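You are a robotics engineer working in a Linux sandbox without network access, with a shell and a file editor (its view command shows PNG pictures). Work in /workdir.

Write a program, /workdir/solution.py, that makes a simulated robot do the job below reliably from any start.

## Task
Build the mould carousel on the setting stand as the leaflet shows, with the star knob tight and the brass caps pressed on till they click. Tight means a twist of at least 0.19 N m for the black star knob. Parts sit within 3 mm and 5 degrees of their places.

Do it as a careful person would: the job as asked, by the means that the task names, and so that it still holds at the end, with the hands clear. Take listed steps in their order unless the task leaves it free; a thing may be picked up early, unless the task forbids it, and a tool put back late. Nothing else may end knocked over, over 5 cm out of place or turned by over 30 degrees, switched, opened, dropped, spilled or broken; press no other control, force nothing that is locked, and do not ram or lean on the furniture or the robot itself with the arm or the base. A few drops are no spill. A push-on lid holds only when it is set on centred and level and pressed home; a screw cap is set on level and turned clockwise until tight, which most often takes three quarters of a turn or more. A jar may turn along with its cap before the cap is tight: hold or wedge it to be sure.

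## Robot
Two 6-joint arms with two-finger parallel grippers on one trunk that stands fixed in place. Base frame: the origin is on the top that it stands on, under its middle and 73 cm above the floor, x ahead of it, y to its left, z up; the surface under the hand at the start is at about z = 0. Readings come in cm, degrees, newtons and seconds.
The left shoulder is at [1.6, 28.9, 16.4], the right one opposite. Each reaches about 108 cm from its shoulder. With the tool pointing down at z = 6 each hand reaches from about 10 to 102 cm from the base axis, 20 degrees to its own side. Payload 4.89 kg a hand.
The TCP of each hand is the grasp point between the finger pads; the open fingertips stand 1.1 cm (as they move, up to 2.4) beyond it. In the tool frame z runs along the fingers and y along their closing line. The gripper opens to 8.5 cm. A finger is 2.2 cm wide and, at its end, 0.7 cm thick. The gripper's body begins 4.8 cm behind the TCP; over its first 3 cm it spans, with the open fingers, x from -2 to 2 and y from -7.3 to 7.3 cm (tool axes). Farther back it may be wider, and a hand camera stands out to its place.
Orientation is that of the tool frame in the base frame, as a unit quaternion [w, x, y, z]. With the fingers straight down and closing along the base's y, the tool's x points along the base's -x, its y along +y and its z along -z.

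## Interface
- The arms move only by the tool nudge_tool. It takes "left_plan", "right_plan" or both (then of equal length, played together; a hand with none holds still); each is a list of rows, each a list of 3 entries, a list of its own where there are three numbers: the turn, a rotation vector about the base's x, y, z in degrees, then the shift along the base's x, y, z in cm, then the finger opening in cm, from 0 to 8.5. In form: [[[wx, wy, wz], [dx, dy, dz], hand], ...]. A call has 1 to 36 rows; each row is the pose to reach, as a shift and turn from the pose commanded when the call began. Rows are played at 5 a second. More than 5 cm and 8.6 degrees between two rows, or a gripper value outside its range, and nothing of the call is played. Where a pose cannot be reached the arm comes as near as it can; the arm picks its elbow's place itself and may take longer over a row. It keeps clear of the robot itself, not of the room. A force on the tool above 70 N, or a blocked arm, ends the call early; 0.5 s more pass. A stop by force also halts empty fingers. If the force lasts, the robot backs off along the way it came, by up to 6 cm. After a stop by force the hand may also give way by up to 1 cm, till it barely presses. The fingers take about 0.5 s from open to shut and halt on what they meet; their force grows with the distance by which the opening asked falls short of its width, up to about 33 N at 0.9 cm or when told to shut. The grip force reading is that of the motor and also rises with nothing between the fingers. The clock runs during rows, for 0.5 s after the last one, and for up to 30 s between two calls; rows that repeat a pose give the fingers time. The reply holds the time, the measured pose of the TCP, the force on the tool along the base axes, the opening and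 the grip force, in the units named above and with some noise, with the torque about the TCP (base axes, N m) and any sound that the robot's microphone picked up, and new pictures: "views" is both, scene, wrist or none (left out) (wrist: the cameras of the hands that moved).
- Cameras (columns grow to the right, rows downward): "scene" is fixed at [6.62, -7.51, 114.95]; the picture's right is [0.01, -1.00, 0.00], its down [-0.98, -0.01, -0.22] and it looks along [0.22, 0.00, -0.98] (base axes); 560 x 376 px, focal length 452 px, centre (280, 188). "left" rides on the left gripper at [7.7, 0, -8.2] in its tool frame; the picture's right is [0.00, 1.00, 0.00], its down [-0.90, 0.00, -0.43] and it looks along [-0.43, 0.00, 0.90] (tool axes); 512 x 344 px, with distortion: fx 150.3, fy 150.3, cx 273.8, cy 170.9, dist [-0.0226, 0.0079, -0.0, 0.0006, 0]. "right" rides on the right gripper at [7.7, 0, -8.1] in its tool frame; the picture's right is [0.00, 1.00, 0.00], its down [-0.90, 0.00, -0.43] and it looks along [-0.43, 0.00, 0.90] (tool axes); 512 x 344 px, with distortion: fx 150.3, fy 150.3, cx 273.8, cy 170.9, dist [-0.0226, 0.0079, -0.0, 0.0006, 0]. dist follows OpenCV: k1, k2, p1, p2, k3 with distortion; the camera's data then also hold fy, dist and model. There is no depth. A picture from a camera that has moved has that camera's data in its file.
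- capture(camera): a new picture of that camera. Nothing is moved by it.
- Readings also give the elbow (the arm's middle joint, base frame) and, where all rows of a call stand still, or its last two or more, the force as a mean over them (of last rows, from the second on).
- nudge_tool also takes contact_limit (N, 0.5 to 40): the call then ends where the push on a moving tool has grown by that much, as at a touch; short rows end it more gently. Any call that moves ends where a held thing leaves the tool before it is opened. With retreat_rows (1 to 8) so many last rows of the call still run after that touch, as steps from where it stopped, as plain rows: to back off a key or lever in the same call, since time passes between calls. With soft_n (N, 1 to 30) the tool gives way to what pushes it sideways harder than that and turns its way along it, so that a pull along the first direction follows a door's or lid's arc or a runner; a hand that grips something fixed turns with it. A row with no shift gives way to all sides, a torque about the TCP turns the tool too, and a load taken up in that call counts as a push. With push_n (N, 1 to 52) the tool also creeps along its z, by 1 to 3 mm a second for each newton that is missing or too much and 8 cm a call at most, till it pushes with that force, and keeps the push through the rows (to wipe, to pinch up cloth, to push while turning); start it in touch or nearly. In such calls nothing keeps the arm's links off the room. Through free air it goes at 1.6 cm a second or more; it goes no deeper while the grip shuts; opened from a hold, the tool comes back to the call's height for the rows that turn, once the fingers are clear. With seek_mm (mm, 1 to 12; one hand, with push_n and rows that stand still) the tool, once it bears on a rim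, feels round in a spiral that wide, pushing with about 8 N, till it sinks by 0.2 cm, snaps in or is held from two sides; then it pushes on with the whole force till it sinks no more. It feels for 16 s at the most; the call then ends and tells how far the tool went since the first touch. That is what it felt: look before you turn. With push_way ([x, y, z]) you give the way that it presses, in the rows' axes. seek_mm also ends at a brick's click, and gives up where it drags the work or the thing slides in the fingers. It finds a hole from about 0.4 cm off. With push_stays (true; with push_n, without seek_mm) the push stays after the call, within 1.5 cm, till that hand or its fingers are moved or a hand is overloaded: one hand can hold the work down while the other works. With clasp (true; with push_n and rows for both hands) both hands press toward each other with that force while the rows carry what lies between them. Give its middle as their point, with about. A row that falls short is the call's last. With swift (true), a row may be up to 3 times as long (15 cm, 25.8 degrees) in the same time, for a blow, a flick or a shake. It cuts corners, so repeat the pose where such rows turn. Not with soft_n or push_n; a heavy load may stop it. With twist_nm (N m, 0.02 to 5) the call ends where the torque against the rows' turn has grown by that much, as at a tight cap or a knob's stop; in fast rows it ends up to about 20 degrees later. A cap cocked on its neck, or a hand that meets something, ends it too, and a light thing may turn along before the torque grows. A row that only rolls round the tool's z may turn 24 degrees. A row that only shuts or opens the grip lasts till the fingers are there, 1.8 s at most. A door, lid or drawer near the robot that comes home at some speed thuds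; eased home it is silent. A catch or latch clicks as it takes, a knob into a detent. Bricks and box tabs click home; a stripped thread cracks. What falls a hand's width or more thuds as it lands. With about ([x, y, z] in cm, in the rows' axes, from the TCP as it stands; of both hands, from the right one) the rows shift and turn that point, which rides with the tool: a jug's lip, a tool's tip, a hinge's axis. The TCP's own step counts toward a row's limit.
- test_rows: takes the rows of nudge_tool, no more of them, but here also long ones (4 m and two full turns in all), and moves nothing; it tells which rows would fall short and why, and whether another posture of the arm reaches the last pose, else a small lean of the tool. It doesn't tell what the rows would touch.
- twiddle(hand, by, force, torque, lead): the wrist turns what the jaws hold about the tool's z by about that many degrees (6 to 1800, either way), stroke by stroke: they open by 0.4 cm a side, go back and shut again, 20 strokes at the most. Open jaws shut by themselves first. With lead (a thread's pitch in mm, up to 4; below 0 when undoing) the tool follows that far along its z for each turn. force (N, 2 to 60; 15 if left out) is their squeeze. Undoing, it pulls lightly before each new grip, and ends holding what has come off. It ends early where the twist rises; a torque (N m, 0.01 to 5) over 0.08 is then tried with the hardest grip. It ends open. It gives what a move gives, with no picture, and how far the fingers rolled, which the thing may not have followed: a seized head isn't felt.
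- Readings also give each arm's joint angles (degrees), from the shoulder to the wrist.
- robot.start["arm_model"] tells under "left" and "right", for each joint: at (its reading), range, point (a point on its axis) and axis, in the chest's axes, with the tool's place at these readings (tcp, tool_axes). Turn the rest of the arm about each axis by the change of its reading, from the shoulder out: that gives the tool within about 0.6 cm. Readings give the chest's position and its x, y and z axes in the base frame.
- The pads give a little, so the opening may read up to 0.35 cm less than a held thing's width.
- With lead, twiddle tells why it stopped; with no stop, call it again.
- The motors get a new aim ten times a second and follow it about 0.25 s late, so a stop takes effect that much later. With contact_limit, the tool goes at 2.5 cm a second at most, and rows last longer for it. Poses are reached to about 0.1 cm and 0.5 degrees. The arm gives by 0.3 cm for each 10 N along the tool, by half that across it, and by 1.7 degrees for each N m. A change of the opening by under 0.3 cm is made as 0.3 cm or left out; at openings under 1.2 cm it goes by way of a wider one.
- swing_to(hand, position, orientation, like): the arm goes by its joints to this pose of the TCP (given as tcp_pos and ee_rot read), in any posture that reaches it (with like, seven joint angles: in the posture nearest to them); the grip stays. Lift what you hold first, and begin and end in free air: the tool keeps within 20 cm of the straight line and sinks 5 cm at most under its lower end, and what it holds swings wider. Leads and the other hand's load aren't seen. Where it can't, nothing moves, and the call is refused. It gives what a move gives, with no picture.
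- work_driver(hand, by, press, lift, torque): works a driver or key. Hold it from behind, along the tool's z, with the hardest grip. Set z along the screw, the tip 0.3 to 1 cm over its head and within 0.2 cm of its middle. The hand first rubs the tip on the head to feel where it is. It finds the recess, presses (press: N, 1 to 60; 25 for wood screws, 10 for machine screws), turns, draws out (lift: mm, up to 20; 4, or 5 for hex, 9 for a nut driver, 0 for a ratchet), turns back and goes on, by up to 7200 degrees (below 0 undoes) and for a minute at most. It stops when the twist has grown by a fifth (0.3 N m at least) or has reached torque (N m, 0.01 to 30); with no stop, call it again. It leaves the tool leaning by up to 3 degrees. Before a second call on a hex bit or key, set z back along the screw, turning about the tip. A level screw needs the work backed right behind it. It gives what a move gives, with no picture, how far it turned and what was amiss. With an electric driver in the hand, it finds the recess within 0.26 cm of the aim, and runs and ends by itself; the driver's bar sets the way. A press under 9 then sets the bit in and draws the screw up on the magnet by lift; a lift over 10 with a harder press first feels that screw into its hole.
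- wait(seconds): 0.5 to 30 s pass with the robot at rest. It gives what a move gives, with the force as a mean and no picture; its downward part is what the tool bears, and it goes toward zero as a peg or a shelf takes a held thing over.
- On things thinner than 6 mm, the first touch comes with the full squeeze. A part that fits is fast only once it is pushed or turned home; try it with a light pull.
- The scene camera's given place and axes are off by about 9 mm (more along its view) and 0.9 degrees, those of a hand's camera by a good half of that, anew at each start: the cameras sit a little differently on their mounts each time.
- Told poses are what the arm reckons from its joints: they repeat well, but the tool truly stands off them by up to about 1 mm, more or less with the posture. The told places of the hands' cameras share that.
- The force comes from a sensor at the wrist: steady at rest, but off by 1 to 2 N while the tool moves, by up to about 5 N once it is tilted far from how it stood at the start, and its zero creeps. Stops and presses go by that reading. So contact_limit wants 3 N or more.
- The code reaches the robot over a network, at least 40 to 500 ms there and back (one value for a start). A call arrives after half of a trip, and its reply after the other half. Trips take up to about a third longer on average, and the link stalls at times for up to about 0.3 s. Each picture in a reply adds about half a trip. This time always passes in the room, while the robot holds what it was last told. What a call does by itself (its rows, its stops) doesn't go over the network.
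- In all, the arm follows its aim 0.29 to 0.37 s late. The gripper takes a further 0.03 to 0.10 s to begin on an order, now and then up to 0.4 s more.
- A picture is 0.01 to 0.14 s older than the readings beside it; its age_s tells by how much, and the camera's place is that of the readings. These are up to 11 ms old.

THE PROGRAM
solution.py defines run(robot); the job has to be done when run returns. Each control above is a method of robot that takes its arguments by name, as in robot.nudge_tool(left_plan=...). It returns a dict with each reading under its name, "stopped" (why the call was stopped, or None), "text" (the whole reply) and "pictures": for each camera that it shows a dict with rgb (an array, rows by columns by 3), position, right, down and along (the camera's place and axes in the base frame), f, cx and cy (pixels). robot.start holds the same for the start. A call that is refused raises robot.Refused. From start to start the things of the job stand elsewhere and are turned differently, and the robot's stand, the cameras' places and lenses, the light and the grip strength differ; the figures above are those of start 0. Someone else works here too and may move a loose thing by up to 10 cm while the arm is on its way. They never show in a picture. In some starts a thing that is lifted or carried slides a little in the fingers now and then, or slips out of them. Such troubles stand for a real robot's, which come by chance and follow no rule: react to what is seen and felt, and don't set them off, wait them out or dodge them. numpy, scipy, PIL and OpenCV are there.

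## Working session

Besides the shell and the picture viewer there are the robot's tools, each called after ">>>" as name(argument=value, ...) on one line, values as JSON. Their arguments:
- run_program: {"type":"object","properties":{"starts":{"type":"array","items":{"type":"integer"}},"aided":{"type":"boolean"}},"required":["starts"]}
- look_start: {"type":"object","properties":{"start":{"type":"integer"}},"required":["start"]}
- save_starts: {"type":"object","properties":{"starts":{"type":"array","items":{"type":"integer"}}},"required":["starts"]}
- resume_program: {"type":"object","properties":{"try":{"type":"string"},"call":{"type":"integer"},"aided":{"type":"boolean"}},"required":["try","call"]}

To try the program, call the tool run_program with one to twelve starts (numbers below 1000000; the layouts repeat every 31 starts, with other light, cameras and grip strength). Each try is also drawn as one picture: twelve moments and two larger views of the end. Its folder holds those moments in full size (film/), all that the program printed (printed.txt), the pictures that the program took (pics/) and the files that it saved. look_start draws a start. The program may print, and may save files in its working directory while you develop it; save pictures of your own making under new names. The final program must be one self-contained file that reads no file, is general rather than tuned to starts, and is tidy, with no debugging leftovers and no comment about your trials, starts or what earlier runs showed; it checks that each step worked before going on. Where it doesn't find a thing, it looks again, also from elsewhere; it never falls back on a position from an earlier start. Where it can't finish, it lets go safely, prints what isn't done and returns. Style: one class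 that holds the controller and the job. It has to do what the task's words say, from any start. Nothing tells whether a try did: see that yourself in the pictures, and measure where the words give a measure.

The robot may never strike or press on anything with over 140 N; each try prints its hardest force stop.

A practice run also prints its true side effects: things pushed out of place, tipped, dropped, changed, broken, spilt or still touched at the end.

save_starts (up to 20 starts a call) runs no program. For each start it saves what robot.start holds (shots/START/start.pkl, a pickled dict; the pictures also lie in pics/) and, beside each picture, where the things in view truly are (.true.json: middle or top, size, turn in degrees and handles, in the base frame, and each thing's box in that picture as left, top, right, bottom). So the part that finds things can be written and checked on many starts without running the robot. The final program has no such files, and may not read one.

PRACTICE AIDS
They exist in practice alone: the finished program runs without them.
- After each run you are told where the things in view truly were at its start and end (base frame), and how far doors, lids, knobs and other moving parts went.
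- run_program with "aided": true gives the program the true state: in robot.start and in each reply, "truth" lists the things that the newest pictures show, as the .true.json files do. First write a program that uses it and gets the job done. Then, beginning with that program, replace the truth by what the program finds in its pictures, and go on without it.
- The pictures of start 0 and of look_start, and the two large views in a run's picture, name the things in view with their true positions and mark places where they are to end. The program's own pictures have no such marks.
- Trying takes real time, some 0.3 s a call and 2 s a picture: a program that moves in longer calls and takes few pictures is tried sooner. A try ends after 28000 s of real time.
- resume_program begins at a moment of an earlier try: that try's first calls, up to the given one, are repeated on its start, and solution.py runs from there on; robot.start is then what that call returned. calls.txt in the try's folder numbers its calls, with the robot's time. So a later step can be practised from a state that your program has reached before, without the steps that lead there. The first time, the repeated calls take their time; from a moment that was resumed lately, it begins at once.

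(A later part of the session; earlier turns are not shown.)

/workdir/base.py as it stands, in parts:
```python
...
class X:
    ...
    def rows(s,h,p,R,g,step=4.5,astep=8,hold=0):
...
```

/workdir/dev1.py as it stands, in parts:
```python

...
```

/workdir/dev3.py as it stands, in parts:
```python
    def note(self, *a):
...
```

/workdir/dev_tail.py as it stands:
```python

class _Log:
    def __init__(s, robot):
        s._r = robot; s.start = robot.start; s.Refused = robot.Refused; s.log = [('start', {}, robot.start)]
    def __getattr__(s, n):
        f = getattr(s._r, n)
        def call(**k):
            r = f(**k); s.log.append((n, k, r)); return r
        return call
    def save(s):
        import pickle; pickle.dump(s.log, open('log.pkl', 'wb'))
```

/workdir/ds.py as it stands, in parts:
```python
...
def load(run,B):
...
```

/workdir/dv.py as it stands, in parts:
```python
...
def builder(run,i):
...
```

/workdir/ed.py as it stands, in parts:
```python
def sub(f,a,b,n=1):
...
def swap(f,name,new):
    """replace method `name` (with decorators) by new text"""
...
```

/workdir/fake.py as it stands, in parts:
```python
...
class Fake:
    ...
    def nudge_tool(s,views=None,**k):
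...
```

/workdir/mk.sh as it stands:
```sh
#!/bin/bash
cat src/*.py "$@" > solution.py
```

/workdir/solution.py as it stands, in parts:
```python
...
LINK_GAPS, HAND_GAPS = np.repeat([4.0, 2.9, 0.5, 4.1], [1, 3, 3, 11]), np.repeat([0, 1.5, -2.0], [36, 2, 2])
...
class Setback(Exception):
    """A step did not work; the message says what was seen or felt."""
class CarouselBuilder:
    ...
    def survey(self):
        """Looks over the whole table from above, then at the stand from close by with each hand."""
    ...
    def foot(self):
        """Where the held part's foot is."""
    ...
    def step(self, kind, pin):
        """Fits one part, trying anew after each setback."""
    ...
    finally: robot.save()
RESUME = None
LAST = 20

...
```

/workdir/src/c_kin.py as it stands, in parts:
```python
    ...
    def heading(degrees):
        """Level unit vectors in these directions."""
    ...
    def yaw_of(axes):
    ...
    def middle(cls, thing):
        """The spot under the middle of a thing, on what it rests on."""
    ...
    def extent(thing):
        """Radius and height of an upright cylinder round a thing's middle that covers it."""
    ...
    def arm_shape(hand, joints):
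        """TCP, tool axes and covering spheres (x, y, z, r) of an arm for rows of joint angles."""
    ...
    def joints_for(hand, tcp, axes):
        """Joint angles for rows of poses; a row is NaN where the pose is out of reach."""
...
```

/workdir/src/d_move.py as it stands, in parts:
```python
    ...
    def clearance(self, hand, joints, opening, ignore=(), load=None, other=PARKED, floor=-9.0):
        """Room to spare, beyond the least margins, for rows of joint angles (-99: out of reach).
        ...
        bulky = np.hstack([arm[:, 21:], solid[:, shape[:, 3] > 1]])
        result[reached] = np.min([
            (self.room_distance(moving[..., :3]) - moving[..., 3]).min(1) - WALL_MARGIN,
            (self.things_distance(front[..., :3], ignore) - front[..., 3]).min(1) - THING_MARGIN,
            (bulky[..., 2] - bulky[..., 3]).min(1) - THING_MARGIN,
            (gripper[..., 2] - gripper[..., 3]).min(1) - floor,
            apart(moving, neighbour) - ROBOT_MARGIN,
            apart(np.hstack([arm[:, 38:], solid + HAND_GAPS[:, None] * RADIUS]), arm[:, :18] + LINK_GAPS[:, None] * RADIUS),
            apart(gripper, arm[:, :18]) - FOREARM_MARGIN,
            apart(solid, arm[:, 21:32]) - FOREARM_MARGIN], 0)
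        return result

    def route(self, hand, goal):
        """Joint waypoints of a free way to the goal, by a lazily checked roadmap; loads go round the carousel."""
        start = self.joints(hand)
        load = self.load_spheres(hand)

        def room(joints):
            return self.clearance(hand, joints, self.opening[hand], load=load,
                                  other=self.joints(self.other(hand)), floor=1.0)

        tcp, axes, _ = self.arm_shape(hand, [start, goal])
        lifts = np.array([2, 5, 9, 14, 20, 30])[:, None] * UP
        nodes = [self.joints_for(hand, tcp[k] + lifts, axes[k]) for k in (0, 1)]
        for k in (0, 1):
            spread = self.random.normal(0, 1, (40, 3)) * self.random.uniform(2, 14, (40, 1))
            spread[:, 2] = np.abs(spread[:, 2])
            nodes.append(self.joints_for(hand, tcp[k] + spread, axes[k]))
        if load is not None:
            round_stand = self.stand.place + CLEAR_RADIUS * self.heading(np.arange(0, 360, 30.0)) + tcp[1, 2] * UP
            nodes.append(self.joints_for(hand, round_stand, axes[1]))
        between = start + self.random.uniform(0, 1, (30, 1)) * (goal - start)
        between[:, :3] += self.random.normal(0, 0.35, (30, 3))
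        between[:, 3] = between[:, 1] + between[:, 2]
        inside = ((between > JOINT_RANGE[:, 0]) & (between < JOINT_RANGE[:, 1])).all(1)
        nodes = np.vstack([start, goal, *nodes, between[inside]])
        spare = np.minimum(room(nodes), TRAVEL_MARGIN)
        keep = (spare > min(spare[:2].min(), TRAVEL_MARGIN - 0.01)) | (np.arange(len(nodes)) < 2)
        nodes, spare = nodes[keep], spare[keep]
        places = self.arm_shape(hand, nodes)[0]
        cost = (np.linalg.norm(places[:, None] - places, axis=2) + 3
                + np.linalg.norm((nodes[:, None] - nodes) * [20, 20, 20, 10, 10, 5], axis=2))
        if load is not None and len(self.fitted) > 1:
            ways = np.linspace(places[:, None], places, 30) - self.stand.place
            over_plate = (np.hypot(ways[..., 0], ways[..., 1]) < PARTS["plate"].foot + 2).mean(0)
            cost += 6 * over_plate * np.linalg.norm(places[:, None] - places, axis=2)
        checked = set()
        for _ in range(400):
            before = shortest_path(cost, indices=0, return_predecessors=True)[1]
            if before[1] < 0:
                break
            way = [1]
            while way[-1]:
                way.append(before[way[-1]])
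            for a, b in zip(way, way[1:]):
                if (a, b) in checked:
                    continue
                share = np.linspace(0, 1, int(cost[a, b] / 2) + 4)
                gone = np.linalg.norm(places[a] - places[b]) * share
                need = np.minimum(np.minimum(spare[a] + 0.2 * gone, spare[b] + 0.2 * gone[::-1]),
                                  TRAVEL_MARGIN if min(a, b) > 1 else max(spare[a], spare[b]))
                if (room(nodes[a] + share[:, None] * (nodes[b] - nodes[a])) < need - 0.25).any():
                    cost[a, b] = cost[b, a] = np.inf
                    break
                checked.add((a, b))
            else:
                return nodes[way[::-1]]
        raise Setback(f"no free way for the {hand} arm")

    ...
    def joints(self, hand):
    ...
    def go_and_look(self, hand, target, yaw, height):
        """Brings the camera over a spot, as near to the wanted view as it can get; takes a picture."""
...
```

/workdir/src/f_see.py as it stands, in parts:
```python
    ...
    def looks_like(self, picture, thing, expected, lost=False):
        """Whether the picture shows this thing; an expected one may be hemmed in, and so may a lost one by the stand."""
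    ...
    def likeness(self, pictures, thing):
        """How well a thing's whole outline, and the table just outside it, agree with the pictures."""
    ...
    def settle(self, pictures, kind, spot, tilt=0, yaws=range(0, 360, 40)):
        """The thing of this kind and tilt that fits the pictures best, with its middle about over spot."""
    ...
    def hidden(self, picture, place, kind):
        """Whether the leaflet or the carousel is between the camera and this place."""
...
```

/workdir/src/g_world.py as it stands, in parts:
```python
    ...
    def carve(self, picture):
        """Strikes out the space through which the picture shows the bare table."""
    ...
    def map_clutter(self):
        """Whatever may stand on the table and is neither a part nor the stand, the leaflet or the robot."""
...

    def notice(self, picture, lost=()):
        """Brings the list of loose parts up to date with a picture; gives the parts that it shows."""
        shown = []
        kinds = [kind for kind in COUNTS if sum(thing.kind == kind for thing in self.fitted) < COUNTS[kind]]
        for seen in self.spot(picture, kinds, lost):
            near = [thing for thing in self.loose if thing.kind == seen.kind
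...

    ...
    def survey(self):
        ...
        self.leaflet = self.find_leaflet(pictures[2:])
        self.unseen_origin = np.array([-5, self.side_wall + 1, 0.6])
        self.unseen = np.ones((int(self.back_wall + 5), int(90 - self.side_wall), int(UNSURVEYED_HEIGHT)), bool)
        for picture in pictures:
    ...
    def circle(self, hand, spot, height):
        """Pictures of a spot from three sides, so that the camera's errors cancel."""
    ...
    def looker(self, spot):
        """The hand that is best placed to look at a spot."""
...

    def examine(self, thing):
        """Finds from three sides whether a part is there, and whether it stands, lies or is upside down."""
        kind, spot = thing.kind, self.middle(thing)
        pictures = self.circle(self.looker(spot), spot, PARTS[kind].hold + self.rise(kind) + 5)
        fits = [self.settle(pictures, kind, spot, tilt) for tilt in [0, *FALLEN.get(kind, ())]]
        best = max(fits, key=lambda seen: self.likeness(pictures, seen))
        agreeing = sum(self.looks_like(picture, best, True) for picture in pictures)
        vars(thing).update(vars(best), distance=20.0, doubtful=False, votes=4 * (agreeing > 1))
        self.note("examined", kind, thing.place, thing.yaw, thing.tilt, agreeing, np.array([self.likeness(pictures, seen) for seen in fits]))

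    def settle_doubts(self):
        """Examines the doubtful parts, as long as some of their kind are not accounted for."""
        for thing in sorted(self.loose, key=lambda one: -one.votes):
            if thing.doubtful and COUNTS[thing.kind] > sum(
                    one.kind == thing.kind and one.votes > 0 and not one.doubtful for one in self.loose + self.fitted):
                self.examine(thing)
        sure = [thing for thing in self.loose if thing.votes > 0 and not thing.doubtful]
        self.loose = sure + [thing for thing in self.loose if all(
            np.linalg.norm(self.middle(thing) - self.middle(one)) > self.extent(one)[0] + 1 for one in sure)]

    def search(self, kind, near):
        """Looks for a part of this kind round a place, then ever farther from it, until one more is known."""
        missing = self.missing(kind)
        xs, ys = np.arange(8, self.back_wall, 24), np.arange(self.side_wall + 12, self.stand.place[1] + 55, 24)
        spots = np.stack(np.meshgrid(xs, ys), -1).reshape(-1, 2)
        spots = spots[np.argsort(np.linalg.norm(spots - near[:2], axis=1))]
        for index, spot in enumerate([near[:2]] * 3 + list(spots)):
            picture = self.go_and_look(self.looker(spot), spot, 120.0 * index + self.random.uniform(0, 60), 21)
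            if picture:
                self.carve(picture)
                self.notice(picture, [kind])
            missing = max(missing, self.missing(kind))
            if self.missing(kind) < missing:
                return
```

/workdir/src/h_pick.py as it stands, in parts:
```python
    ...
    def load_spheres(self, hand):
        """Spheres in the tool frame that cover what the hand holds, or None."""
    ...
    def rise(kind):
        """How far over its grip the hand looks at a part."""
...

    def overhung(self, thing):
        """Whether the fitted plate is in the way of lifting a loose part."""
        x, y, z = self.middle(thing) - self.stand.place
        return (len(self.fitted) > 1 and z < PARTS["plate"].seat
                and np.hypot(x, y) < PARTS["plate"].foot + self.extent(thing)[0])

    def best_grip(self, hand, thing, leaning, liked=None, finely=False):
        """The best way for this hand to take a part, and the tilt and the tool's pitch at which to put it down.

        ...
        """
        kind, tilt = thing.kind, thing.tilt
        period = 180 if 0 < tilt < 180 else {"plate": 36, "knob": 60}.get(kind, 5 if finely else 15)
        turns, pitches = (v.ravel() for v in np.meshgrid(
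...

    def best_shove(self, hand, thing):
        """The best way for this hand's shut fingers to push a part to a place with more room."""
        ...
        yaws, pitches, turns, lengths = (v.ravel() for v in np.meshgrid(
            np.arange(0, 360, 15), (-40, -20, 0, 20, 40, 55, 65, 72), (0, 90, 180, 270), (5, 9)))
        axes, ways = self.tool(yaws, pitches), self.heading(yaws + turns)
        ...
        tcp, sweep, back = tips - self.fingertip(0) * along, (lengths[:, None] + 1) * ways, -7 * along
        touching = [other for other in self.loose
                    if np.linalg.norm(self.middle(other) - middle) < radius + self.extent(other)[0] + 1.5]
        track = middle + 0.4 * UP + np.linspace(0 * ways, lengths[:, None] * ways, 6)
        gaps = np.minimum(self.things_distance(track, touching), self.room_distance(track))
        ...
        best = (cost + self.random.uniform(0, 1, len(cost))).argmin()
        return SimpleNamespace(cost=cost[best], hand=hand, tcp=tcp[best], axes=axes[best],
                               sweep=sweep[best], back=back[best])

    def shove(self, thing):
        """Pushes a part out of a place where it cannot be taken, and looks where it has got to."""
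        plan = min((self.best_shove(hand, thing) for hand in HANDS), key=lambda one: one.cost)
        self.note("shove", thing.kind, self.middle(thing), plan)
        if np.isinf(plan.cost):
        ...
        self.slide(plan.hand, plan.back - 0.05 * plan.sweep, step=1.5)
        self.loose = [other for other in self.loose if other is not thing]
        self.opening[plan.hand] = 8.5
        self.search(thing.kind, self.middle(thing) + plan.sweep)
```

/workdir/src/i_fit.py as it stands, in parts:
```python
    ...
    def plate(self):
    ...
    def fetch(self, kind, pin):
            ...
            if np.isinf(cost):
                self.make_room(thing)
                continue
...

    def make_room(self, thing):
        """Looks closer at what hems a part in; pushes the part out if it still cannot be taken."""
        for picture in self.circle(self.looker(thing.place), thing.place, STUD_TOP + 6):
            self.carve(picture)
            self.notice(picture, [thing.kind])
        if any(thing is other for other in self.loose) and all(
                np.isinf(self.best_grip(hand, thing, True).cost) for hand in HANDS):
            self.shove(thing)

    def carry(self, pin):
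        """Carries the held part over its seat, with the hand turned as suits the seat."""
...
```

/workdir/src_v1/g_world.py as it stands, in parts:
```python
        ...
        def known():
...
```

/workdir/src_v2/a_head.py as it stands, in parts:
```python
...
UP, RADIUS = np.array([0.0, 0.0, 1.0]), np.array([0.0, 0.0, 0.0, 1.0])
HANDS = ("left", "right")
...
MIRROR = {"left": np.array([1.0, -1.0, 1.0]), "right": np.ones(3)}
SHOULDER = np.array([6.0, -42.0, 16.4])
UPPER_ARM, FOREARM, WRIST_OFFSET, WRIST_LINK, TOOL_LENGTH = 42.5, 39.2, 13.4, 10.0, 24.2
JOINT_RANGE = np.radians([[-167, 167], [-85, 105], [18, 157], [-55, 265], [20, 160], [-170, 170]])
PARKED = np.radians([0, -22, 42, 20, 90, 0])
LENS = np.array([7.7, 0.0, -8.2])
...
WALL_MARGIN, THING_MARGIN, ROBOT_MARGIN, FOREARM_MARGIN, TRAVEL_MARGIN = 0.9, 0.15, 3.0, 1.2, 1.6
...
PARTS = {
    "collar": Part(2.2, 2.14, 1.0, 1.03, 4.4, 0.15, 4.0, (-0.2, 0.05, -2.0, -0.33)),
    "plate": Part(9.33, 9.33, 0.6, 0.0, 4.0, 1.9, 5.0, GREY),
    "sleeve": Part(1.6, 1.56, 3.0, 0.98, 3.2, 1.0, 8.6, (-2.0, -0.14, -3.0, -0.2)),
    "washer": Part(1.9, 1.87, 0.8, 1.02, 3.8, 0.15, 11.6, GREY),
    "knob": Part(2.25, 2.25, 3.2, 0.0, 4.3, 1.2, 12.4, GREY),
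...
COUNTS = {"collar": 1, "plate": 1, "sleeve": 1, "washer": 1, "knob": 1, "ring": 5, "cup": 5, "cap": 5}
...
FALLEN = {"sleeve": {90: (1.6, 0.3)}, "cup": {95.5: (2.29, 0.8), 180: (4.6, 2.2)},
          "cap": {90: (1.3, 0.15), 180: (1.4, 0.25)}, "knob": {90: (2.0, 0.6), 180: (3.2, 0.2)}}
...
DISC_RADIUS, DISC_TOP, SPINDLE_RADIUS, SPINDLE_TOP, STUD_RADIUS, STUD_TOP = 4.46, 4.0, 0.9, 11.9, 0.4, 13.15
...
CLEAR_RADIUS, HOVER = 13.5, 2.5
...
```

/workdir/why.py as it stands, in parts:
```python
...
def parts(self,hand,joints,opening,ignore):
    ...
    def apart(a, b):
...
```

```bash
cd /workdir && cat > tmp/p.py <<'E'
from ed import *
sub('a_head','[[-167, 167], [-85, 105], [18, 157], [-55, 265], [20, 160], [-170, 170]]','[[-168.5, 168.5], [-85, 105], [18, 157], [-55, 265], [20, 160], [-172, 172]]')
sub('g_world','np.array([-5, self.side_wall + 1, 0.6])','np.array([-2, self.side_wall + 1, 0.6])')
sub('g_world','int(self.back_wall + 5)','int(self.back_wall + 2)')
sub('h_pick','5 if finely else 15','2.5 if finely else 15')
sub('h_pick','(0, 90, 180, 270), (5, 9)','(0, 70, 90, 110, 180, 250, 270, 290), (5, 9)')
sub('h_pick','''        touching = [other for other in self.loose
                    if np.linalg.norm(self.middle(other) - middle) < radius + self.extent(other)[0] + 1.5]
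''','''        touching = self.huddle(thing)
''')
sub('h_pick','''    def best_shove(self''','''    def huddle(self, thing):
        """A loose part and those that all but touch it."""
        return [other for other in self.loose if np.linalg.norm(self.middle(other) - self.middle(thing))
                < self.extent(thing)[0] + self.extent(other)[0] + 1.5]

    def best_shove(self''')
sub('h_pick','hand=hand, tcp=tcp[best], axes=axes[best],\n                               sweep','hand=hand, thing=thing, tcp=tcp[best], axes=axes[best],\n                               sweep')
sub('h_pick','''        plan = min((self.best_shove(hand, thing) for hand in HANDS), key=lambda one: one.cost)
''','''        plans = [self.best_shove(hand, one) for one in self.huddle(thing) for hand in HANDS
                 if one.kind != "plate" or one is thing]
        plan = min(plans, key=lambda one: one.cost + 6 * (one.thing is not thing))
''')
sub('h_pick','''        self.loose = [other for other in self.loose if other is not thing]
        self.opening[plan.hand] = 8.5
        self.search(thing.kind, self.middle(thing) + plan.sweep)
''','''        self.loose = [other for other in self.loose if other is not plan.thing]
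        self.opening[plan.hand] = 8.5
        self.search(plan.thing.kind, self.middle(plan.thing) + plan.sweep)
''')
sub('h_pick','''    def overhung(self, thing):
        """Whether the fitted plate is in the way of lifting a loose part."""
        x, y, z = self.middle(thing) - self.stand.place
        return (len(self.fitted) > 1 and z < PARTS["plate"].seat
                and np.hypot(x, y) < PARTS["plate"].foot + self.extent(thing)[0])

''','')
sub('g_world','''    def notice(self''','''    def by_plate(self, thing):
        """Whether a loose part is on or under the fitted plate."""
        away = np.hypot(*(self.middle(thing) - self.stand.place)[:2])
        return len(self.fitted) > 1 and away < PARTS["plate"].foot + self.extent(thing)[0]

    def overhung(self, thing):
        return self.by_plate(thing) and self.middle(thing)[2] < PARTS["plate"].seat

    def notice(self''')
swap('g_world','examine','''
    def examine(self, thing):
        """Finds from three sides whether a part is there, and whether it stands, lies or is upside down."""
        kind, spot = thing.kind, self.middle(thing)
        pictures = self.circle(self.looker(spot), spot, spot[2] + PARTS[kind].hold + self.rise(kind) + 5)
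        pictures = [picture for picture in pictures if not self.hidden(picture, spot, kind)]
        fits = [self.settle(pictures, kind, spot, tilt) for tilt in [0, *FALLEN.get(kind, ())]]
        best = max(fits, key=lambda seen: self.likeness(pictures, seen))
        agreeing = sum(self.looks_like(picture, best, True) for picture in pictures)
        vars(thing).update(vars(best), distance=20.0, doubtful=False, votes=4 * (2 * agreeing >= max(len(pictures), 1)))
        self.note("examined", kind, thing.place, thing.yaw, thing.tilt, agreeing, len(pictures), np.array([self.likeness(pictures, seen) for seen in fits]))
''')
swap('g_world','settle_doubts','''
    def settle_doubts(self):
        """Examines the doubtful parts, as long as some of their kind are not accounted for."""
        for thing in sorted(self.loose, key=lambda one: -one.votes):
            if thing.doubtful and COUNTS[thing.kind] > sum(
                    one.kind == thing.kind and one.votes > 0 and not one.doubtful for one in self.loose + self.fitted):
                if self.overhung(thing):
                    thing.doubtful = False
                else:
                    self.examine(thing)
        sure = [thing for thing in self.loose if thing.votes > 0 and not thing.doubtful]
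        self.loose = sure + [thing for thing in self.loose if not self.by_plate(thing) and all(
            np.linalg.norm(self.middle(thing) - self.middle(one)) > self.extent(one)[0] + 1 for one in sure)]
''')
swap('g_world','search','''
    def search(self, kind, near):
        """Looks for a part of this kind round a place, under the plate and all over the table, till one more is known."""
        missing = self.missing(kind)
        xs, ys = np.arange(8, self.back_wall, 24), np.arange(self.side_wall + 12, self.stand.place[1] + 55, 24)
        spots = np.stack(np.meshgrid(xs, ys), -1).reshape(-1, 2)
        views = [(spot, self.random.uniform(0, 360), 21) for spot in spots]
        views += [(self.stand.place[:2] + 19 * self.heading(angle)[:2], angle + self.random.choice([-115, 115]), 10)
                  for angle in np.arange(0, 360, 60) + self.random.uniform(0, 60)]
        views.sort(key=lambda view: np.linalg.norm(view[0] - near[:2]))
        first = self.random.uniform(0, 120)
        for spot, yaw, height in [(near[:2], first + turn, 21) for turn in (0, 120, 240)] + views:
            picture = self.go_and_look(self.looker(spot), spot, yaw, height)
            if picture:
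                self.carve(picture)
                self.notice(picture, [kind])
            missing = max(missing, self.missing(kind))
            if self.missing(kind) < missing:
                return
''')
swap('i_fit','make_room','''
    def make_room(self, thing):
        """Looks closer at what hems a part in; pushes the part out if it still cannot be taken."""
        for picture in () if self.overhung(thing) else self.circle(self.looker(thing.place), thing.place, STUD_TOP + 6):
            self.carve(picture)
            self.notice(picture, [thing.kind])
        if any(thing is other for other in self.loose) and all(
                np.isinf(self.best_grip(hand, thing, True).cost) for hand in HANDS):
            self.shove(thing)
''')
E
PYTHONPATH=. python3 tmp/p.py; ./mk.sh dev1.py dev_tail.py; cat dev3.py; python3 lg.py 016_start10 n | grep " s 1[0-3]"; python3 lg.py 016_start44 n | grep " s 9"; cat > t_x.py <<'E'
from why import *
b,L=builder('016_start44',9); b.readings=L[330][2]; b.unseen[:3]=False; b.map_clutter()
t=[t for t in b.loose if t.kind=='ring'][0]
g=b.best_grip('right',t,True); print(g.cost,g.pitch,b.yaw_of(g.axes))
b.opening['right']=6.8
print(np.degrees(b.route('right',b.joints_for('right',g.tcp+4.25*S.UP,g.axes)[0])).round())
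E
python3 t_x.py
```

```text
    def note(self, *a):
        self.robot.log.append(('note', a, {}))

def probes(b):
    rng = np.random.default_rng(1); out = []
    Q = rng.uniform(JOINT_RANGE[:, 0], JOINT_RANGE[:, 1], (120000, 6)); Q[:, 0] = rng.uniform(-1.6, 1.2, len(Q)); Q[:, 1] = rng.uniform(-.6, 1.4, len(Q))
    tcp, ax, A = b.arm_shape('right', Q)
    G = tcp[:, None] + np.einsum('nij,kj->nki', ax, b.hand_spheres(8.5)[::3, :3]); G = np.dstack([G, np.full(G.shape[:2], 3.)])
    A = np.hstack([A, G])
    def unit(v): return v / np.linalg.norm(v, axis=-1, keepdims=True)
    for way, off, name, idx, nxt, own, angles in ((-UP, 0, 'knee', 36, 37, (34, 35, 36), (0, 25, 45, 70)), (-UP, 0, 'wristend', 32, 33, (31, 32, 33), (90,)),
            (np.array([0, -1., 0]), b.side_wall, 'wristend', 32, 33, (31, 32), (15, 35, 55, 75)), (np.array([0, -1., 0]), b.side_wall, 'headend', 40, 41, (39, 40), (25, 45, 70)),
            (np.array([0, -1., 0]), b.side_wall, 'elbow', 18, 19, (18, 21, 22), (25, 50, 80))):
        d = -A[..., :3] @ way - off - A[..., 3]; d[:, :4] = 99
        rest = np.delete(d, own, 1).min(1); mine = d[:, idx]
        ang = np.degrees(np.arccos(unit(A[:, idx, :3] - A[:, nxt, :3]) @ way))
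        for a in angles:
            ok = np.flatnonzero((mine > 3) & (mine < 9) & (np.abs(ang - a) < 5) & (rest > mine - (1 if a == 90 else 0)) & (d[:, own].min(1) > mine - .3))
            if not len(ok): continue
            c = np.minimum(b.clearance('right', Q[ok], 8.5, floor=8), 1.5) + .5 * np.minimum(rest[ok] - mine[ok], 2)
            c[~np.isfinite(b.joints_for('right', tcp[ok] + (mine[ok, None] + 2) * way, ax[ok])).all(1)] = -9
            if way[2]: c = np.minimum(c, b.things_distance(A[ok][:, own, :3] * [1, 1, 0]).min(1) - 3)
            i = ok[c.argmax()]
            out.append((c.max(), 'right', Q[i], way, f'{name} {ang[i]:.0f} {idx} {mine[i]:.2f}'))
    ax = b.tool(90., 50.); q = b.joints_for('right', np.array([45, b.side_wall + 5, 40.]), ax)[0]
    out.append((1, 'right', q, np.array([0, -1., 0]), 'finger'))
    return out

def run(robot):
    import pickle, traceback
    robot = _Log(robot); b = CarouselBuilder(robot)
    try:
        vars(b).update(pickle.load(open('/workdir/runs/010_start13/state0.pkl', 'rb')))
        for t in b.loose + [b.stand]: t.tilt, t.doubtful = 0, False
        for c, hand, q, way, name in probes(b):
            if c < -0.7: continue
            try:
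                b.opening[hand] = 8.5
                b.park(b.other(hand)); b.follow(hand, b.route(hand, q)); gone = 0
                if 'finger' in name: b.slide(hand, 8 * way, step=.3, contact_limit=4); gone = 3
                else:
                  b.slide(hand, (float(name.split()[-1]) - 3) * way); gone = float(name.split()[-1]) - 3
                  for _ in range(12):
                    p0 = b.pose(hand)[0]; r = b.slide(hand, 0.5 * way, rest=2); gone += .5
                    if (b.pose(hand)[0] - p0) @ way < .3 or 'leant' in r['text'] or r['stopped']: break
                b.note('probe', name, hand, b.joints(hand), gone, b.readings['text'][-150:] if 'leant' in b.readings['text'] else b.readings['stopped'])
                b.slide(hand, -gone * way)
            except Setback as e: b.note('SETBACK', name, str(e))
    except Exception: print(traceback.format_exc()[-600:])
    finally: robot.save()
  s 10 ('cup', 0) 356
  s 11 ('cup', 1) 397
  s 12 ('cup', 2) 415
  s 13 ('cup', 3) 431
  s 9 ('ring', 4) 330
6.866349337032835 55 -167.5Traceback (most recent call last):
  File "/workdir/t_x.py", line 6, in <module>
    print(np.degrees(b.route('right',b.joints_for('right',g.tcp+4.25*S.UP,g.axes)[0])).round())
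                     ~~~~~~~^^^^^^^^^^^^^^^^^^^^^^^^^^^^^^^^^^^^^^^^^^^^^^^^^^^^^^^^^
  File "/workdir/solution.py", line 319, in route
    start = self.joints(hand)
  File "/workdir/solution.py", line 385, in joints
    return np.radians(np.delete(self.readings[hand + "_joint angles"], 2))
                                ~~~~~~~~~~~~~^^^^^^^^^^^^^^^^^^^^^^^^
KeyError: 'right_joint angles'
```

```bash
cd /workdir && sed -i 's/L\[330\]/L[329]/' t_x.py && python3 t_x.py && cat > dev5.py <<'E'

    def note(self, *a):
        self.robot.log.append(('note', a, {}))

STEPS = [(k, None) for k in ("collar", "plate", "sleeve", "washer", "knob")] + [(k, p) for k in ("ring", "cup", "cap") for p in range(5)]
class Staged(CarouselBuilder):
    # practice only: lets go of a part on its way to the seat, to exercise the recovery
    armed = False; due = False
    def hover(self, pin):
        self.armed, self.due = self.due, False
        super().hover(pin)
    def play(self, hand, rows, **o):
        if not (self.armed and self.held and self.held.hand == hand): return super().play(hand, rows, **o)
        self.armed = False
        k = int(self.rng.uniform(LO, HI) * len(rows)); w = self.opening[hand]
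        plan = [[list(map(float, t)), list(map(float, s)), w + 2.8 * (i >= k - 1)] for i, (t, s) in enumerate(rows[:k + 2])]
        self.readings = self.robot.nudge_tool(**{hand + '_plan': plan}, views='none')
        self.readings = self.robot.nudge_tool(**{hand + '_plan': [[[0, 0, 0], [0, 0, 0], w]] * 2}, views='none')
        self.note('STAGED', self.held.thing.kind, self.foot() - self.stand.place)
        raise Setback('staged drop')
def run(robot):
    import pickle, traceback
    robot = _Log(robot); b = Staged(robot); first = 0
    def keep(i):
        pickle.dump({k: v for k, v in vars(b).items() if k not in ('robot', 'readings')}, open(f'state{i}.pkl', 'wb'))
        robot.log.append(('step', (i, STEPS[min(i, 19)], sum(n not in ('note', 'step', 'start') for n, _, _ in robot.log)), {}))
    try:
        if RESUME: vars(b).update(pickle.load(open(f'/workdir/runs/{RESUME[0]}/state{RESUME[1]}.pkl', 'rb'))); first = RESUME[1]
        else: b.survey(); b.rng = np.random.default_rng(int(abs(b.stand.place[0]) * 1e6))
        if not hasattr(b, 'rng'): b.rng = np.random.default_rng(1); b.unseen[:3] = False; b.map_clutter()
        for i in range(first, LAST):
            keep(i); b.due = i != 1 and b.rng.uniform() < RATE; b.step(*STEPS[i])
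        keep(LAST)
    except Exception: print(traceback.format_exc()[-600:])
    finally: robot.save()
RESUME = None
LAST = 20
RATE, LO, HI = 0.0, 0.3, 0.9
E
./mk.sh dev5.py dev_tail.py; sed -i 's/^RESUME = None/RESUME = ("016_start44",9)/; s/^LAST = 20/LAST = 10/' solution.py; python3 - <<'E'
import pickle
for r,i in (('016_start44',9),('016_start10',13)):
    s=pickle.load(open(f'/workdir/runs/{r}/state{i}.pkl','rb')); print(list(s))
E
grep -c . runs/016_start44/calls.txt; sed -n '328,333p' runs/016_start44/calls.txt | cut -c1-150
```

```text
6.866349337032835 55 -167.5
['random', 'opening', 'mount', 'table_tint', 'back_wall', 'side_wall', 'leaflet', 'clutter', 'stand', 'unseen', 'unseen_origin', 'spindle', 'last_seen', 'bumps', 'loose', 'fitted', 'held', 'clicked', 'twist_zero']
['random', 'opening', 'mount', 'table_tint', 'back_wall', 'side_wall', 'leaflet', 'clutter', 'stand', 'unseen', 'unseen_origin', 'spindle', 'last_seen', 'bumps', 'loose', 'fitted', 'held', 'clicked', 'twist_zero']
330
328 948.5 s nudge_tool
329 950.6 s nudge_tool
330 951.2 s captureTraceback (most recent call last):
  File "/workdir/t_x.py", line 6, in <module>
    print(np.degrees(b.route('right',b.joints_for('right',g.tcp+4.25*S.UP,g.axes)[0])).round())
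                     ~~~~~~~^^^^^^^^^^^^^^^^^^^^^^^^^^^^^^^^^^^^^^^^^^^^^^^^^^^^^^^^^
  File "/workdir/solution.py", line 372, in route
    raise Setback(f"no free way for the {hand} arm")
solution.Setback: no free way for the right arm
cat: dev5.py: No such file or directory
```

```bash
cd /workdir && cat > tmp/p.py <<'E'
from ed import *
swap('d_move','route','''
    def waypoints(self, hand, start, goal, count):
        """Joint angles that a way may lead through: over its ends, round the stand and some in between."""
        tcp, axes, _ = self.arm_shape(hand, [start, goal])
        nodes = []
        for k in (0, 1):
            spread = self.random.normal(0, 1, (40, 3)) * self.random.uniform(2, 14, (40, 1))
            spread[:, 2] = np.abs(spread[:, 2])
            spread = np.vstack([np.outer([2, 5, 9, 14, 20, 30], UP), spread])
            nodes.append(self.joints_for(hand, tcp[k] + spread, axes[k]))
        if self.held is not None:
            round_stand = self.stand.place + CLEAR_RADIUS * self.heading(np.arange(0, 360, 30.0)) + tcp[1, 2] * UP
            nodes.append(self.joints_for(hand, round_stand, axes[1]))
        between = start + np.clip(self.random.uniform(-0.1, 1.1, (count, 1)), 0, 1) * (goal - start)
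        between[:, :3] += self.random.normal(0, 0.35, (count, 3))
        between[:, 3] = between[:, 1] + between[:, 2] - (count > 100) * self.random.uniform(-0.3, 1.0, count)
        inside = ((between > JOINT_RANGE[:, 0]) & (between < JOINT_RANGE[:, 1])).all(1)
        return np.vstack([start, goal, *nodes, between[inside]])

    def route(self, hand, goal, cramped=False):
        """Joint waypoints of a free way to the goal, by a lazily checked roadmap; loads go round the carousel."""
        load = self.load_spheres(hand)

        def room(joints):
            return self.clearance(hand, joints, self.opening[hand], load=load,
                                  other=self.joints(self.other(hand)), floor=1.0)

        nodes = self.waypoints(hand, self.joints(hand), goal, 1000 if cramped else 30)
        spare = np.minimum(room(nodes), TRAVEL_MARGIN)
        keep = (spare > min(spare[:2].min(), TRAVEL_MARGIN - 0.01)) | (np.arange(len(nodes)) < 2)
        nodes, spare = nodes[keep], spare[keep]
        places = self.arm_shape(hand, nodes)[0]
        lengths = np.linalg.norm(places[:, None] - places, axis=2)
        strides = lengths + 3 + np.linalg.norm((nodes[:, None] - nodes) * [20, 20, 20, 10, 10, 5], axis=2)
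        cost = strides ** (2 if cramped else 1)
        if load is not None and len(self.fitted) > 1:
            ways = np.linspace(places[:, None, :2], places[:, :2], 20) - self.stand.place[:2]
            cost += 6 * lengths * (np.linalg.norm(ways, axis=-1) < PARTS["plate"].foot + 2).mean(0)
        checked = set()
        for _ in range(600 if cramped else 200):
            before = shortest_path(cost, indices=0, return_predecessors=True)[1]
            if before[1] < 0:
                break
            way = [1]
            while way[-1]:
                way.append(before[way[-1]])
            for a, b in zip(way, way[1:]):
                if (a, b) in checked:
                    continue
                share = np.linspace(0, 1, int(strides[a, b] / 2) + 4)
                gone = lengths[a, b] * share
                need = np.minimum(np.minimum(spare[a] + 0.2 * gone, spare[b] + 0.2 * gone[::-1]),
                                  max(spare[a], spare[b]) if cramped or min(a, b) < 2 else TRAVEL_MARGIN)
                if (room(nodes[a] + share[:, None] * (nodes[b] - nodes[a])) < need - 0.25).any():
                    cost[a, b] = cost[b, a] = np.inf
                    break
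                checked.add((a, b))
            else:
                return nodes[way[::-1]]
        if cramped:
            raise Setback(f"no free way for the {hand} arm")
        return self.route(hand, goal, True)
''')
sub('d_move','''            apart(gripper, arm[:, :18]) - FOREARM_MARGIN,
''','''            3 * (np.hypot(*(tcp - TOOL_LENGTH * axes[:, :, 2] - SHOULDER * MIRROR[hand]).T[:2]) - WRIST_OFFSET - 0.4),
            apart(gripper, arm[:, :18]) - FOREARM_MARGIN,
''')
E
PYTHONPATH=. python3 tmp/p.py; ./mk.sh dev1.py dev_tail.py; cat > t_x.py <<'E'
from why import *
import time
b,L=builder('016_start44',9); b.readings=dict(L[329][2]); b.unseen[:3]=False; b.map_clutter()
t=[t for t in b.loose if t.kind=='ring'][0]
g=b.best_grip('right',t,True); print(g.cost,g.pitch,b.yaw_of(g.axes))
b.opening['right']=6.8
for l in (0,4.25,8,12,18,24): J=b.joints_for('right',g.tcp+l*S.UP,g.axes); print(l,np.degrees(J).round(),b.clearance('right',J,6.8),parts(b,'right',J,6.8,[t]))
for k in range(4):
  t0=time.time()
  try: W=b.route('right',b.joints_for('right',g.tcp+4.25*S.UP,g.axes)[0]); print(np.degrees(W).round() if k==0 else len(W),b.clearance('right',W,6.8))
  except S.Setback as e: print(e)
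  print(time.time()-t0)
E
python3 t_x.py
```

```text
6.866349337032835 55 -167.5
0 [[-164.    5.  147.   97.   87.    2.]] [0.54] [[ 1.5  42.    5.   32.    2.64 47.   35.54  0.54 11.89]]
4.25 [[-164.   -4.  144.   86.   87.    2.]] [0.6] [[ 1.5  42.    5.   32.    6.89 47.   36.17  0.64 11.89]]
8 [[-164.  -10.  141.   77.   87.    2.]] [-0.44] [[ 1.5  42.    5.   32.   10.64 47.   36.09 -0.44 11.89]]
12 [[-164.  -15.  138.   68.   87.    2.]] [-2.51] [[ 1.5  42.    5.   32.   14.64 47.   36.07 -2.51 11.89]]
18 [[-164.  -20.  131.   56.   87.    2.]] [-1.98] [[ 1.5  42.    5.   32.   20.64 47.   36.22 -1.98 11.74]]
24 [[-164.  -23.  123.   46.   87.    2.]] [0.36] [[ 1.5  42.    5.   32.   26.64 47.   36.51  0.36 10.79]]
no free way for the right arm
25.73815608024597
no free way for the right arm
13.634151697158813
no free way for the right arm
14.735374212265015
no free way for the right arm
27.78560996055603
```

```bash
cd /workdir && cat > tmp/p.py <<'E'
from ed import *
swap('d_move','waypoints','''
    def waypoints(self, hand, start, goal):
        """Joint angles that a way may lead through: over its ends, round the stand and some in between."""
        tcp, axes, _ = self.arm_shape(hand, [start, goal])
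        nodes = []
        for k in (0, 1):
            spread = self.random.normal(0, 1, (40, 3)) * self.random.uniform(2, 14, (40, 1))
            spread[:, 2] = np.abs(spread[:, 2])
            spread = np.vstack([np.outer([2, 5, 9, 14, 20, 30], UP), spread])
            nodes.append(self.joints_for(hand, tcp[k] + spread, axes[k]))
        if self.held is not None:
            round_stand = self.stand.place + CLEAR_RADIUS * self.heading(np.arange(0, 360, 30.0)) + tcp[1, 2] * UP
            nodes.append(self.joints_for(hand, round_stand, axes[1]))
        between = start + self.random.uniform(0, 1, (30, 1)) * (goal - start)
        between[:, :3] += self.random.normal(0, 0.35, (30, 3))
        between[:, 3] = between[:, 1] + between[:, 2]
        inside = ((between > JOINT_RANGE[:, 0]) & (between < JOINT_RANGE[:, 1])).all(1)
        return np.vstack([start, goal, *nodes, between[inside]])
''')
swap('d_move','route','''
    def route(self, hand, goal):
        """Joint waypoints of a free way to the goal, by a lazily checked roadmap; loads go round the carousel."""
        start, load = self.joints(hand), self.load_spheres(hand)

        def room(joints):
            return self.clearance(hand, joints, self.opening[hand], load=load,
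                                  other=self.joints(self.other(hand)), floor=1.0)

        nodes = self.waypoints(hand, start, goal)
        spare = np.minimum(room(nodes), TRAVEL_MARGIN)
        keep = (spare > min(spare[:2].min(), TRAVEL_MARGIN - 0.01)) | (np.arange(len(nodes)) < 2)
        nodes, spare = nodes[keep], spare[keep]
        places = self.arm_shape(hand, nodes)[0]
        lengths = np.linalg.norm(places[:, None] - places, axis=2)
        strides = lengths + 3 + np.linalg.norm((nodes[:, None] - nodes) * JOINT_LEVERS, axis=2)
        cost = strides.copy()
        if load is not None and len(self.fitted) > 1:
            ways = np.linspace(places[:, None, :2], places[:, :2], 20) - self.stand.place[:2]
            cost += 6 * lengths * (np.linalg.norm(ways, axis=-1) < PARTS["plate"].foot + 2).mean(0)
        checked = set()
        for _ in range(400):
            before = shortest_path(cost, indices=0, return_predecessors=True)[1]
            if before[1] < 0:
                break
            way = [1]
            while way[-1]:
                way.append(before[way[-1]])
            for a, b in zip(way, way[1:]):
                if (a, b) in checked:
                    continue
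                share = np.linspace(0, 1, int(strides[a, b] / 2) + 4)
                gone = lengths[a, b] * share
                need = np.minimum(np.minimum(spare[a] + 0.2 * gone, spare[b] + 0.2 * gone[::-1]),
                                  TRAVEL_MARGIN if min(a, b) > 1 else max(spare[a], spare[b]))
                if (room(nodes[a] + share[:, None] * (nodes[b] - nodes[a])) < need - 0.25).any():
                    cost[a, b] = cost[b, a] = np.inf
                    break
                checked.add((a, b))
            else:
                return nodes[way[::-1]]
        return self.cramped_route(hand, nodes[:2], room)

    def cramped_route(self, hand, ends, room):
        """Joint waypoints of a way through a cramped place, by two random trees that grow toward each other."""
        spare = room(ends)

        def free_steps(a, b):
            steps = np.linspace(a, b, int(np.linalg.norm((b - a) * JOINT_LEVERS) / 0.6) + 2)[1:]
            away = np.linalg.norm((steps[:, None] - ends) * JOINT_LEVERS, axis=2)
            need = np.minimum((spare + 0.05 * away).min(1), 0.6) - 0.25
            for first in range(0, len(steps), 12):
                tight = np.flatnonzero(room(steps[first:first + 12]) < need[first:first + 12])
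                if len(tight):
                    return steps[:first + tight[0]], False
            return steps, True

        def grow(tree, target):
            way = min(tree, key=lambda one: np.linalg.norm((one[-1] - target) * JOINT_LEVERS))
            steps, arrived = free_steps(way[-1], target)
            if len(steps):
                tree.append(way + [steps[-1 if arrived else len(steps) // 2]])
            return arrived

        trees = [[[end]] for end in ends]
        for turn in range(3000):
            tree, other = trees[turn % 2], trees[1 - turn % 2]
            stray = self.random.normal(0, self.random.uniform(0.1, 0.8), 6) * (self.random.uniform(0, 1, 6) < 0.6)
            grow(tree, np.clip(tree[self.random.integers(len(tree))][-1] + stray, *JOINT_RANGE.T))
            if grow(other, tree[-1][-1]):
                way, short = trees[0][-1] + trees[1][-1][::-1], [ends[0]]
                while len(way) > 1:
                    way = way[next((k for k in range(len(way) - 1, 1, -1) if free_steps(way[0], way[k])[1]), 1):]
                    short.append(way[0])
                return np.array(short)
        raise Setback(f"no free way for the {hand} arm")
''')
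sub('a_head','PARKED = ','JOINT_LEVERS = np.array([20, 20, 20, 10, 10, 5])\nPARKED = ')
E
PYTHONPATH=. python3 tmp/p.py; ./mk.sh dev1.py dev_tail.py; sed -i '/^for l in/d' t_x.py; python3 t_x.py
```

```text
6.866349337032835 55 -167.5
[[   1.  -22.   42.   20.   90.   60.]
 [-151.  -27.   59.   71.  110.  -49.]
 [-168.  -48.  139.   82.   91.   40.]
 [-164.   -4.  144.   86.   87.    2.]] [4.84 4.3  1.46 0.6 ]
13.668261289596558
5 [4.84 2.76 3.27 1.1  0.6 ]
18.240737438201904
5 [4.84 0.37 1.86 1.69 0.6 ]
43.42958474159241
4 [4.84 4.17 0.93 0.6 ]
26.246485233306885
```

```bash
cd /workdir && cat > dev5.py <<'E'

    def note(self, *a):
        self.robot.log.append(('note', a, {}))

STEPS = [(k, None) for k in ("collar", "plate", "sleeve", "washer", "knob")] + [(k, p) for k in ("ring", "cup", "cap") for p in range(5)]
class Staged(CarouselBuilder):
    # practice only: lets go of a part on its way to the seat, to exercise the recovery
    armed = False; due = False
    def hover(self, pin):
        self.armed, self.due = self.due, False
        super().hover(pin)
    def play(self, hand, rows, **o):
        if not (self.armed and self.held and self.held.hand == hand): return super().play(hand, rows, **o)
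        self.armed = False
        k = int(self.rng.uniform(LO, HI) * len(rows)); w = self.opening[hand]
        plan = [[list(map(float, t)), list(map(float, s)), w + 2.8 * (i >= k - 1)] for i, (t, s) in enumerate(rows[:k + 2])]
        self.readings = self.robot.nudge_tool(**{hand + '_plan': plan}, views='none')
        self.readings = self.robot.nudge_tool(**{hand + '_plan': [[[0, 0, 0], [0, 0, 0], w]] * 2}, views='none')
        self.note('STAGED', self.held.thing.kind, self.foot() - self.stand.place)
        raise Setback('staged drop')
def run(robot):
    import pickle, traceback
    robot = _Log(robot); b = Staged(robot); first = 0
    def keep(i):
        pickle.dump({k: v for k, v in vars(b).items() if k not in ('robot', 'readings')}, open(f'state{i}.pkl', 'wb'))
        robot.log.append(('step', (i, STEPS[min(i, 19)], sum(n not in ('note', 'step', 'start') for n, _, _ in robot.log)), {}))
    try:
        if RESUME: vars(b).update(pickle.load(open(f'/workdir/runs/{RESUME[0]}/state{RESUME[1]}.pkl', 'rb'))); first = RESUME[1]
        else: b.survey(); b.rng = np.random.default_rng(int(abs(b.stand.place[0]) * 1e6))
        if not hasattr(b, 'rng'): b.rng = np.random.default_rng(1); b.unseen[:3] = False; b.map_clutter()
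        for i in range(first, LAST):
            keep(i); b.due = i != 1 and b.rng.uniform() < RATE; b.step(*STEPS[i])
        keep(LAST)
    except Exception: print(traceback.format_exc()[-600:])
    finally: robot.save()
RESUME = None
LAST = 20
RATE, LO, HI = 0.0, 0.3, 0.9
E
./mk.sh dev5.py dev_tail.py; sed -i 's/^RESUME = None/RESUME = ("016_start44",9)/; s/^LAST = 20/LAST = 10/' solution.py
```

```text
(no output)
```

>>> resume_program(try="016_start44", call=330)

```text
start 44: the program ran to its end; ended at 1066 s after 28 calls; force stops 0; side effects: none; picture: runs/019_start44/film.png
truly, at the start (base frame, cm): bronze thrust collar middle [48.1, 14.0, 0.5], turned 27.0 degrees; carousel plate middle [21.5, 10.3, 3.5], turned -85.0 degrees; red spacer sleeve middle [38.8, 24.3, 1.5], turned -124.0 degrees; clamp washer middle [38.5, -25.9, 0.4], turned 83.0 degrees; blue seat ring middle [10.3, -15.4, 0.5], turned 73.0 degrees; nylon cup mould middle [33.8, -5.3, 2.3], turned 104.0 degrees; blue seat ring middle [3.3, -58.1, 0.5], turned -56.0 degrees; nylon cup mould middle [28.4, -61.2, 2.3], turned -91.0 degrees; blue seat ring middle [24.0, -30.2, 0.5], turned 68.0 degrees; nylon cup mould middle [26.1, -45.9, 2.3], turned -9.0 degrees; blue seat ring middle [6.3, -28.8, 0.5], turned 104.0 degrees; nylon cup mould middle [32.0, -25.3, 2.3], turned -13.0 degrees; blue seat ring middle [35.9, -55.1, 0.5], turned -38.0 degrees; nylon cup mould middle [52.2, -56.7, 2.3], turned 94.0 degrees; brass mould cap middle [23.5, -4.3, 0.7], turned 164.0 degrees; brass mould cap middle [37.5, 1.0, 0.7], turned 56.0 degrees
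truly, at the end (base frame, cm): carousel plate middle [30.7, -16.0, 8.5], turned -161.0 degrees; red spacer sleeve middle [30.7, -16.0, 10.1], turned -162.0 degrees; clamp washer middle [30.7, -16.0, 12.0], turned 130.0 degrees; blue seat ring middle [32.9, -22.2, 6.1], turned 6.0 degrees; nylon cup mould middle [38.1, 12.3, 2.3], turned 114.0 degrees; blue seat ring middle [25.5, -20.0, 6.1], turned 179.0 degrees; nylon cup mould middle [28.4, -61.2, 2.3], turned -91.0 degrees; blue seat ring middle [32.6, -9.7, 6.1], turned -89.0 degrees; nylon cup mould middle [26.1, -45.9, 2.3], turned -9.0 degrees; blue seat ring middle [25.3, -12.2, 6.1], turned -156.0 degrees; nylon cup mould middle [29.1, -35.8, 2.3], turned -4.0 degrees; blue seat ring middle [37.3, -15.8, 6.1], turned 133.0 degrees; nylon cup mould middle [52.2, -56.7, 2.3], turned 94.0 degrees; brass mould cap middle [23.5, -4.3, 0.7], turned 164.0 degrees; brass mould cap middle [37.5, 1.0, 0.7], turned 56.0 degrees; brass mould cap middle [44.0, -50.8, 0.7], turned 70.0 degrees
```

```bash
cd /workdir && python3 sm.py 019; python3 lg.py 019_start44 a 0:16 | cut -c1-200; ./mk.sh dev5.py dev_tail.py; sed -i 's/^RESUME = None/RESUME = ("016_start10",13)/; s/^LAST = 20/LAST = 15/' solution.py
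```

```text
019_start44 step 10 calls 28 seeks 1 slips
  s 9 ('ring', 4) 0
1 959s l nudg 21 {} [13.46 28.51 68.43] [ 1.  -0.4  0.5] [ 0.06  0.14 -0.02] 6.45 
2 973s r nudg 32 {} [  2.29 -58.21   6.43] [-1.5 -0.6  1.9] [-0.02  0.01  0.09] 6.84 
4 980s r nudg 20 {'contact_limit': 5} [  2.33 -58.2    2.27] [-1.3 -0.5  1.8] [-0.03  0.01  0.09] 6.84 
5 982s r nudg 2 {} [  2.32 -58.2    2.28] [-1.7 -0.8  1.9] [ 0.01 -0.04  0.12] 5.13 
7 984s r nudg 4 {} [  2.31 -58.21   6.52] [-1.6 -0.9  0.6] [ 0.01 -0.08  0.12] 5.13 
8 1004s r nudg 36 {} [ 16.85 -59.1   51.32] [-0.2  1.7 -0.2] [-0.17 -0.04  0.07] 5.13 
9 1011s r nudg 28 {} [ 35.95 -50.75   6.49] [2.4 2.  0.8] [-0.05  0.03  0.18] 5.13 
10 1017s r nudg 20 {'contact_limit': 5} [ 35.9  -50.77   2.27] [1.5 1.7 2. ] [ 0.   -0.02  0.14] 5.13  20 : the force on the tool changed 
11 1018s r nudg 2 {} [ 35.9  -50.77   2.27] [1.8 2.1 1. ] [-0.06  0.02  0.19] 6.39 
12 1020s r nudg 3 {} [ 35.89 -50.77   6.52] [1.6 2.  0.1] [-0.04  0.1   0.16] 6.39 
13 1024s r nudg 11 {} [ 34.87 -50.74   6.46] [-0.6  0.6  0.3] [-0.07 -0.1  -0.01] 6.81 
15 1026s r nudg 2 {} [ 34.95 -50.64   6.47] [-0.6  0.8  0.5] [-0.1  -0.09 -0.02] 6.81 
16 1031s r nudg 20 {'contact_limit': 5} [ 34.93 -50.68   2.26] [-0.8  0.6  0.9] [-0.06 -0.1   0.01] 6.81 
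```

>>> resume_program(try="016_start10", call=440)

```text
start 10: the program ran to its end; ended at 2069 s after 268 calls; force stops 0; side effects: none; picture: runs/020_start10/film.png
truly, at the start (base frame, cm): bronze thrust collar middle [45.9, 31.6, 0.5], turned 19.0 degrees; carousel plate middle [25.9, 10.3, 3.5], turned 161.0 degrees; red spacer sleeve middle [41.9, 12.6, 1.5], turned -153.0 degrees; clamp washer middle [48.8, 4.4, 0.4], turned 7.0 degrees; blue seat ring middle [27.2, -35.1, 0.5], turned 101.0 degrees; nylon cup mould middle [41.0, -17.8, 2.3], turned 138.0 degrees; blue seat ring middle [24.6, -17.4, 0.5], turned -147.0 degrees; nylon cup mould middle [28.0, -51.0, 2.3], turned 7.0 degrees; blue seat ring middle [15.9, -20.4, 0.5], turned 105.0 degrees; nylon cup mould middle [37.9, -36.1, 2.3], turned -85.0 degrees; blue seat ring middle [48.7, -24.8, 0.5], turned 89.0 degrees; nylon cup mould middle [67.1, -35.9, 2.3], turned 144.0 degrees; blue seat ring middle [40.4, -53.4, 0.5], turned 154.0 degrees; nylon cup mould middle [35.0, -27.1, 2.3], turned -101.0 degrees; brass mould cap middle [51.2, -38.2, 0.7], turned 71.0 degrees; brass mould cap middle [26.0, -26.9, 0.7], turned 47.0 degrees
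truly, at the end (base frame, cm): carousel plate middle [35.7, -6.0, 8.5], turned 126.0 degrees; red spacer sleeve middle [35.7, -6.0, 10.1], turned -168.0 degrees; clamp washer middle [35.7, -6.0, 12.0], turned 45.0 degrees; blue seat ring middle [37.7, 0.3, 6.1], turned 92.0 degrees; nylon cup mould middle [30.3, -2.1, 8.8], turned -178.0 degrees; blue seat ring middle [37.8, -12.3, 6.1], turned -110.0 degrees; nylon cup mould middle [42.3, -6.0, 8.8], turned 95.0 degrees; blue seat ring middle [30.4, -2.2, 6.1], turned 179.0 degrees; nylon cup mould middle [44.8, -7.6, 2.1], turned 126.0 degrees; blue seat ring middle [42.3, -6.0, 6.1], turned 132.0 degrees; nylon cup mould middle [37.7, 0.3, 8.8], turned -160.0 degrees; blue seat ring middle [30.4, -9.9, 6.1], turned -135.0 degrees; nylon cup mould middle [37.8, -12.3, 8.8], turned -26.0 degrees; brass mould cap middle [51.2, -38.2, 0.7], turned 71.0 degrees; brass mould cap middle [26.0, -26.9, 0.7], turned 47.0 degrees; brass mould cap middle [17.1, -7.5, 0.7], turned -17.0 degrees
 1 and b.rng.uniform() < RATE; b.step(*STEPS[i])
                                                        ~~~~~~^^^^^^^^^^^
  File "solution.py", line 1659, in step
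    raise setback
  File "solution.py", line 1651, in step
    self.fetch(kind, pin)
    ~~~~~~~~~~^^^^^^^^^^^
  File "solution.py", line 1418, in fetch
    self.make_room(thing)
    ~~~~~~~~~~~~~~^^^^^^^
  File "solution.py", line 1433, in make_room
    self.shove(thing)
    ~~~~~~~~~~^^^^^^^
  File "solution.py", line 1359, in shove
    raise Setback(f"no room to take the {thing.kind}")
<run_path>.Setback: no room to take the cup
```

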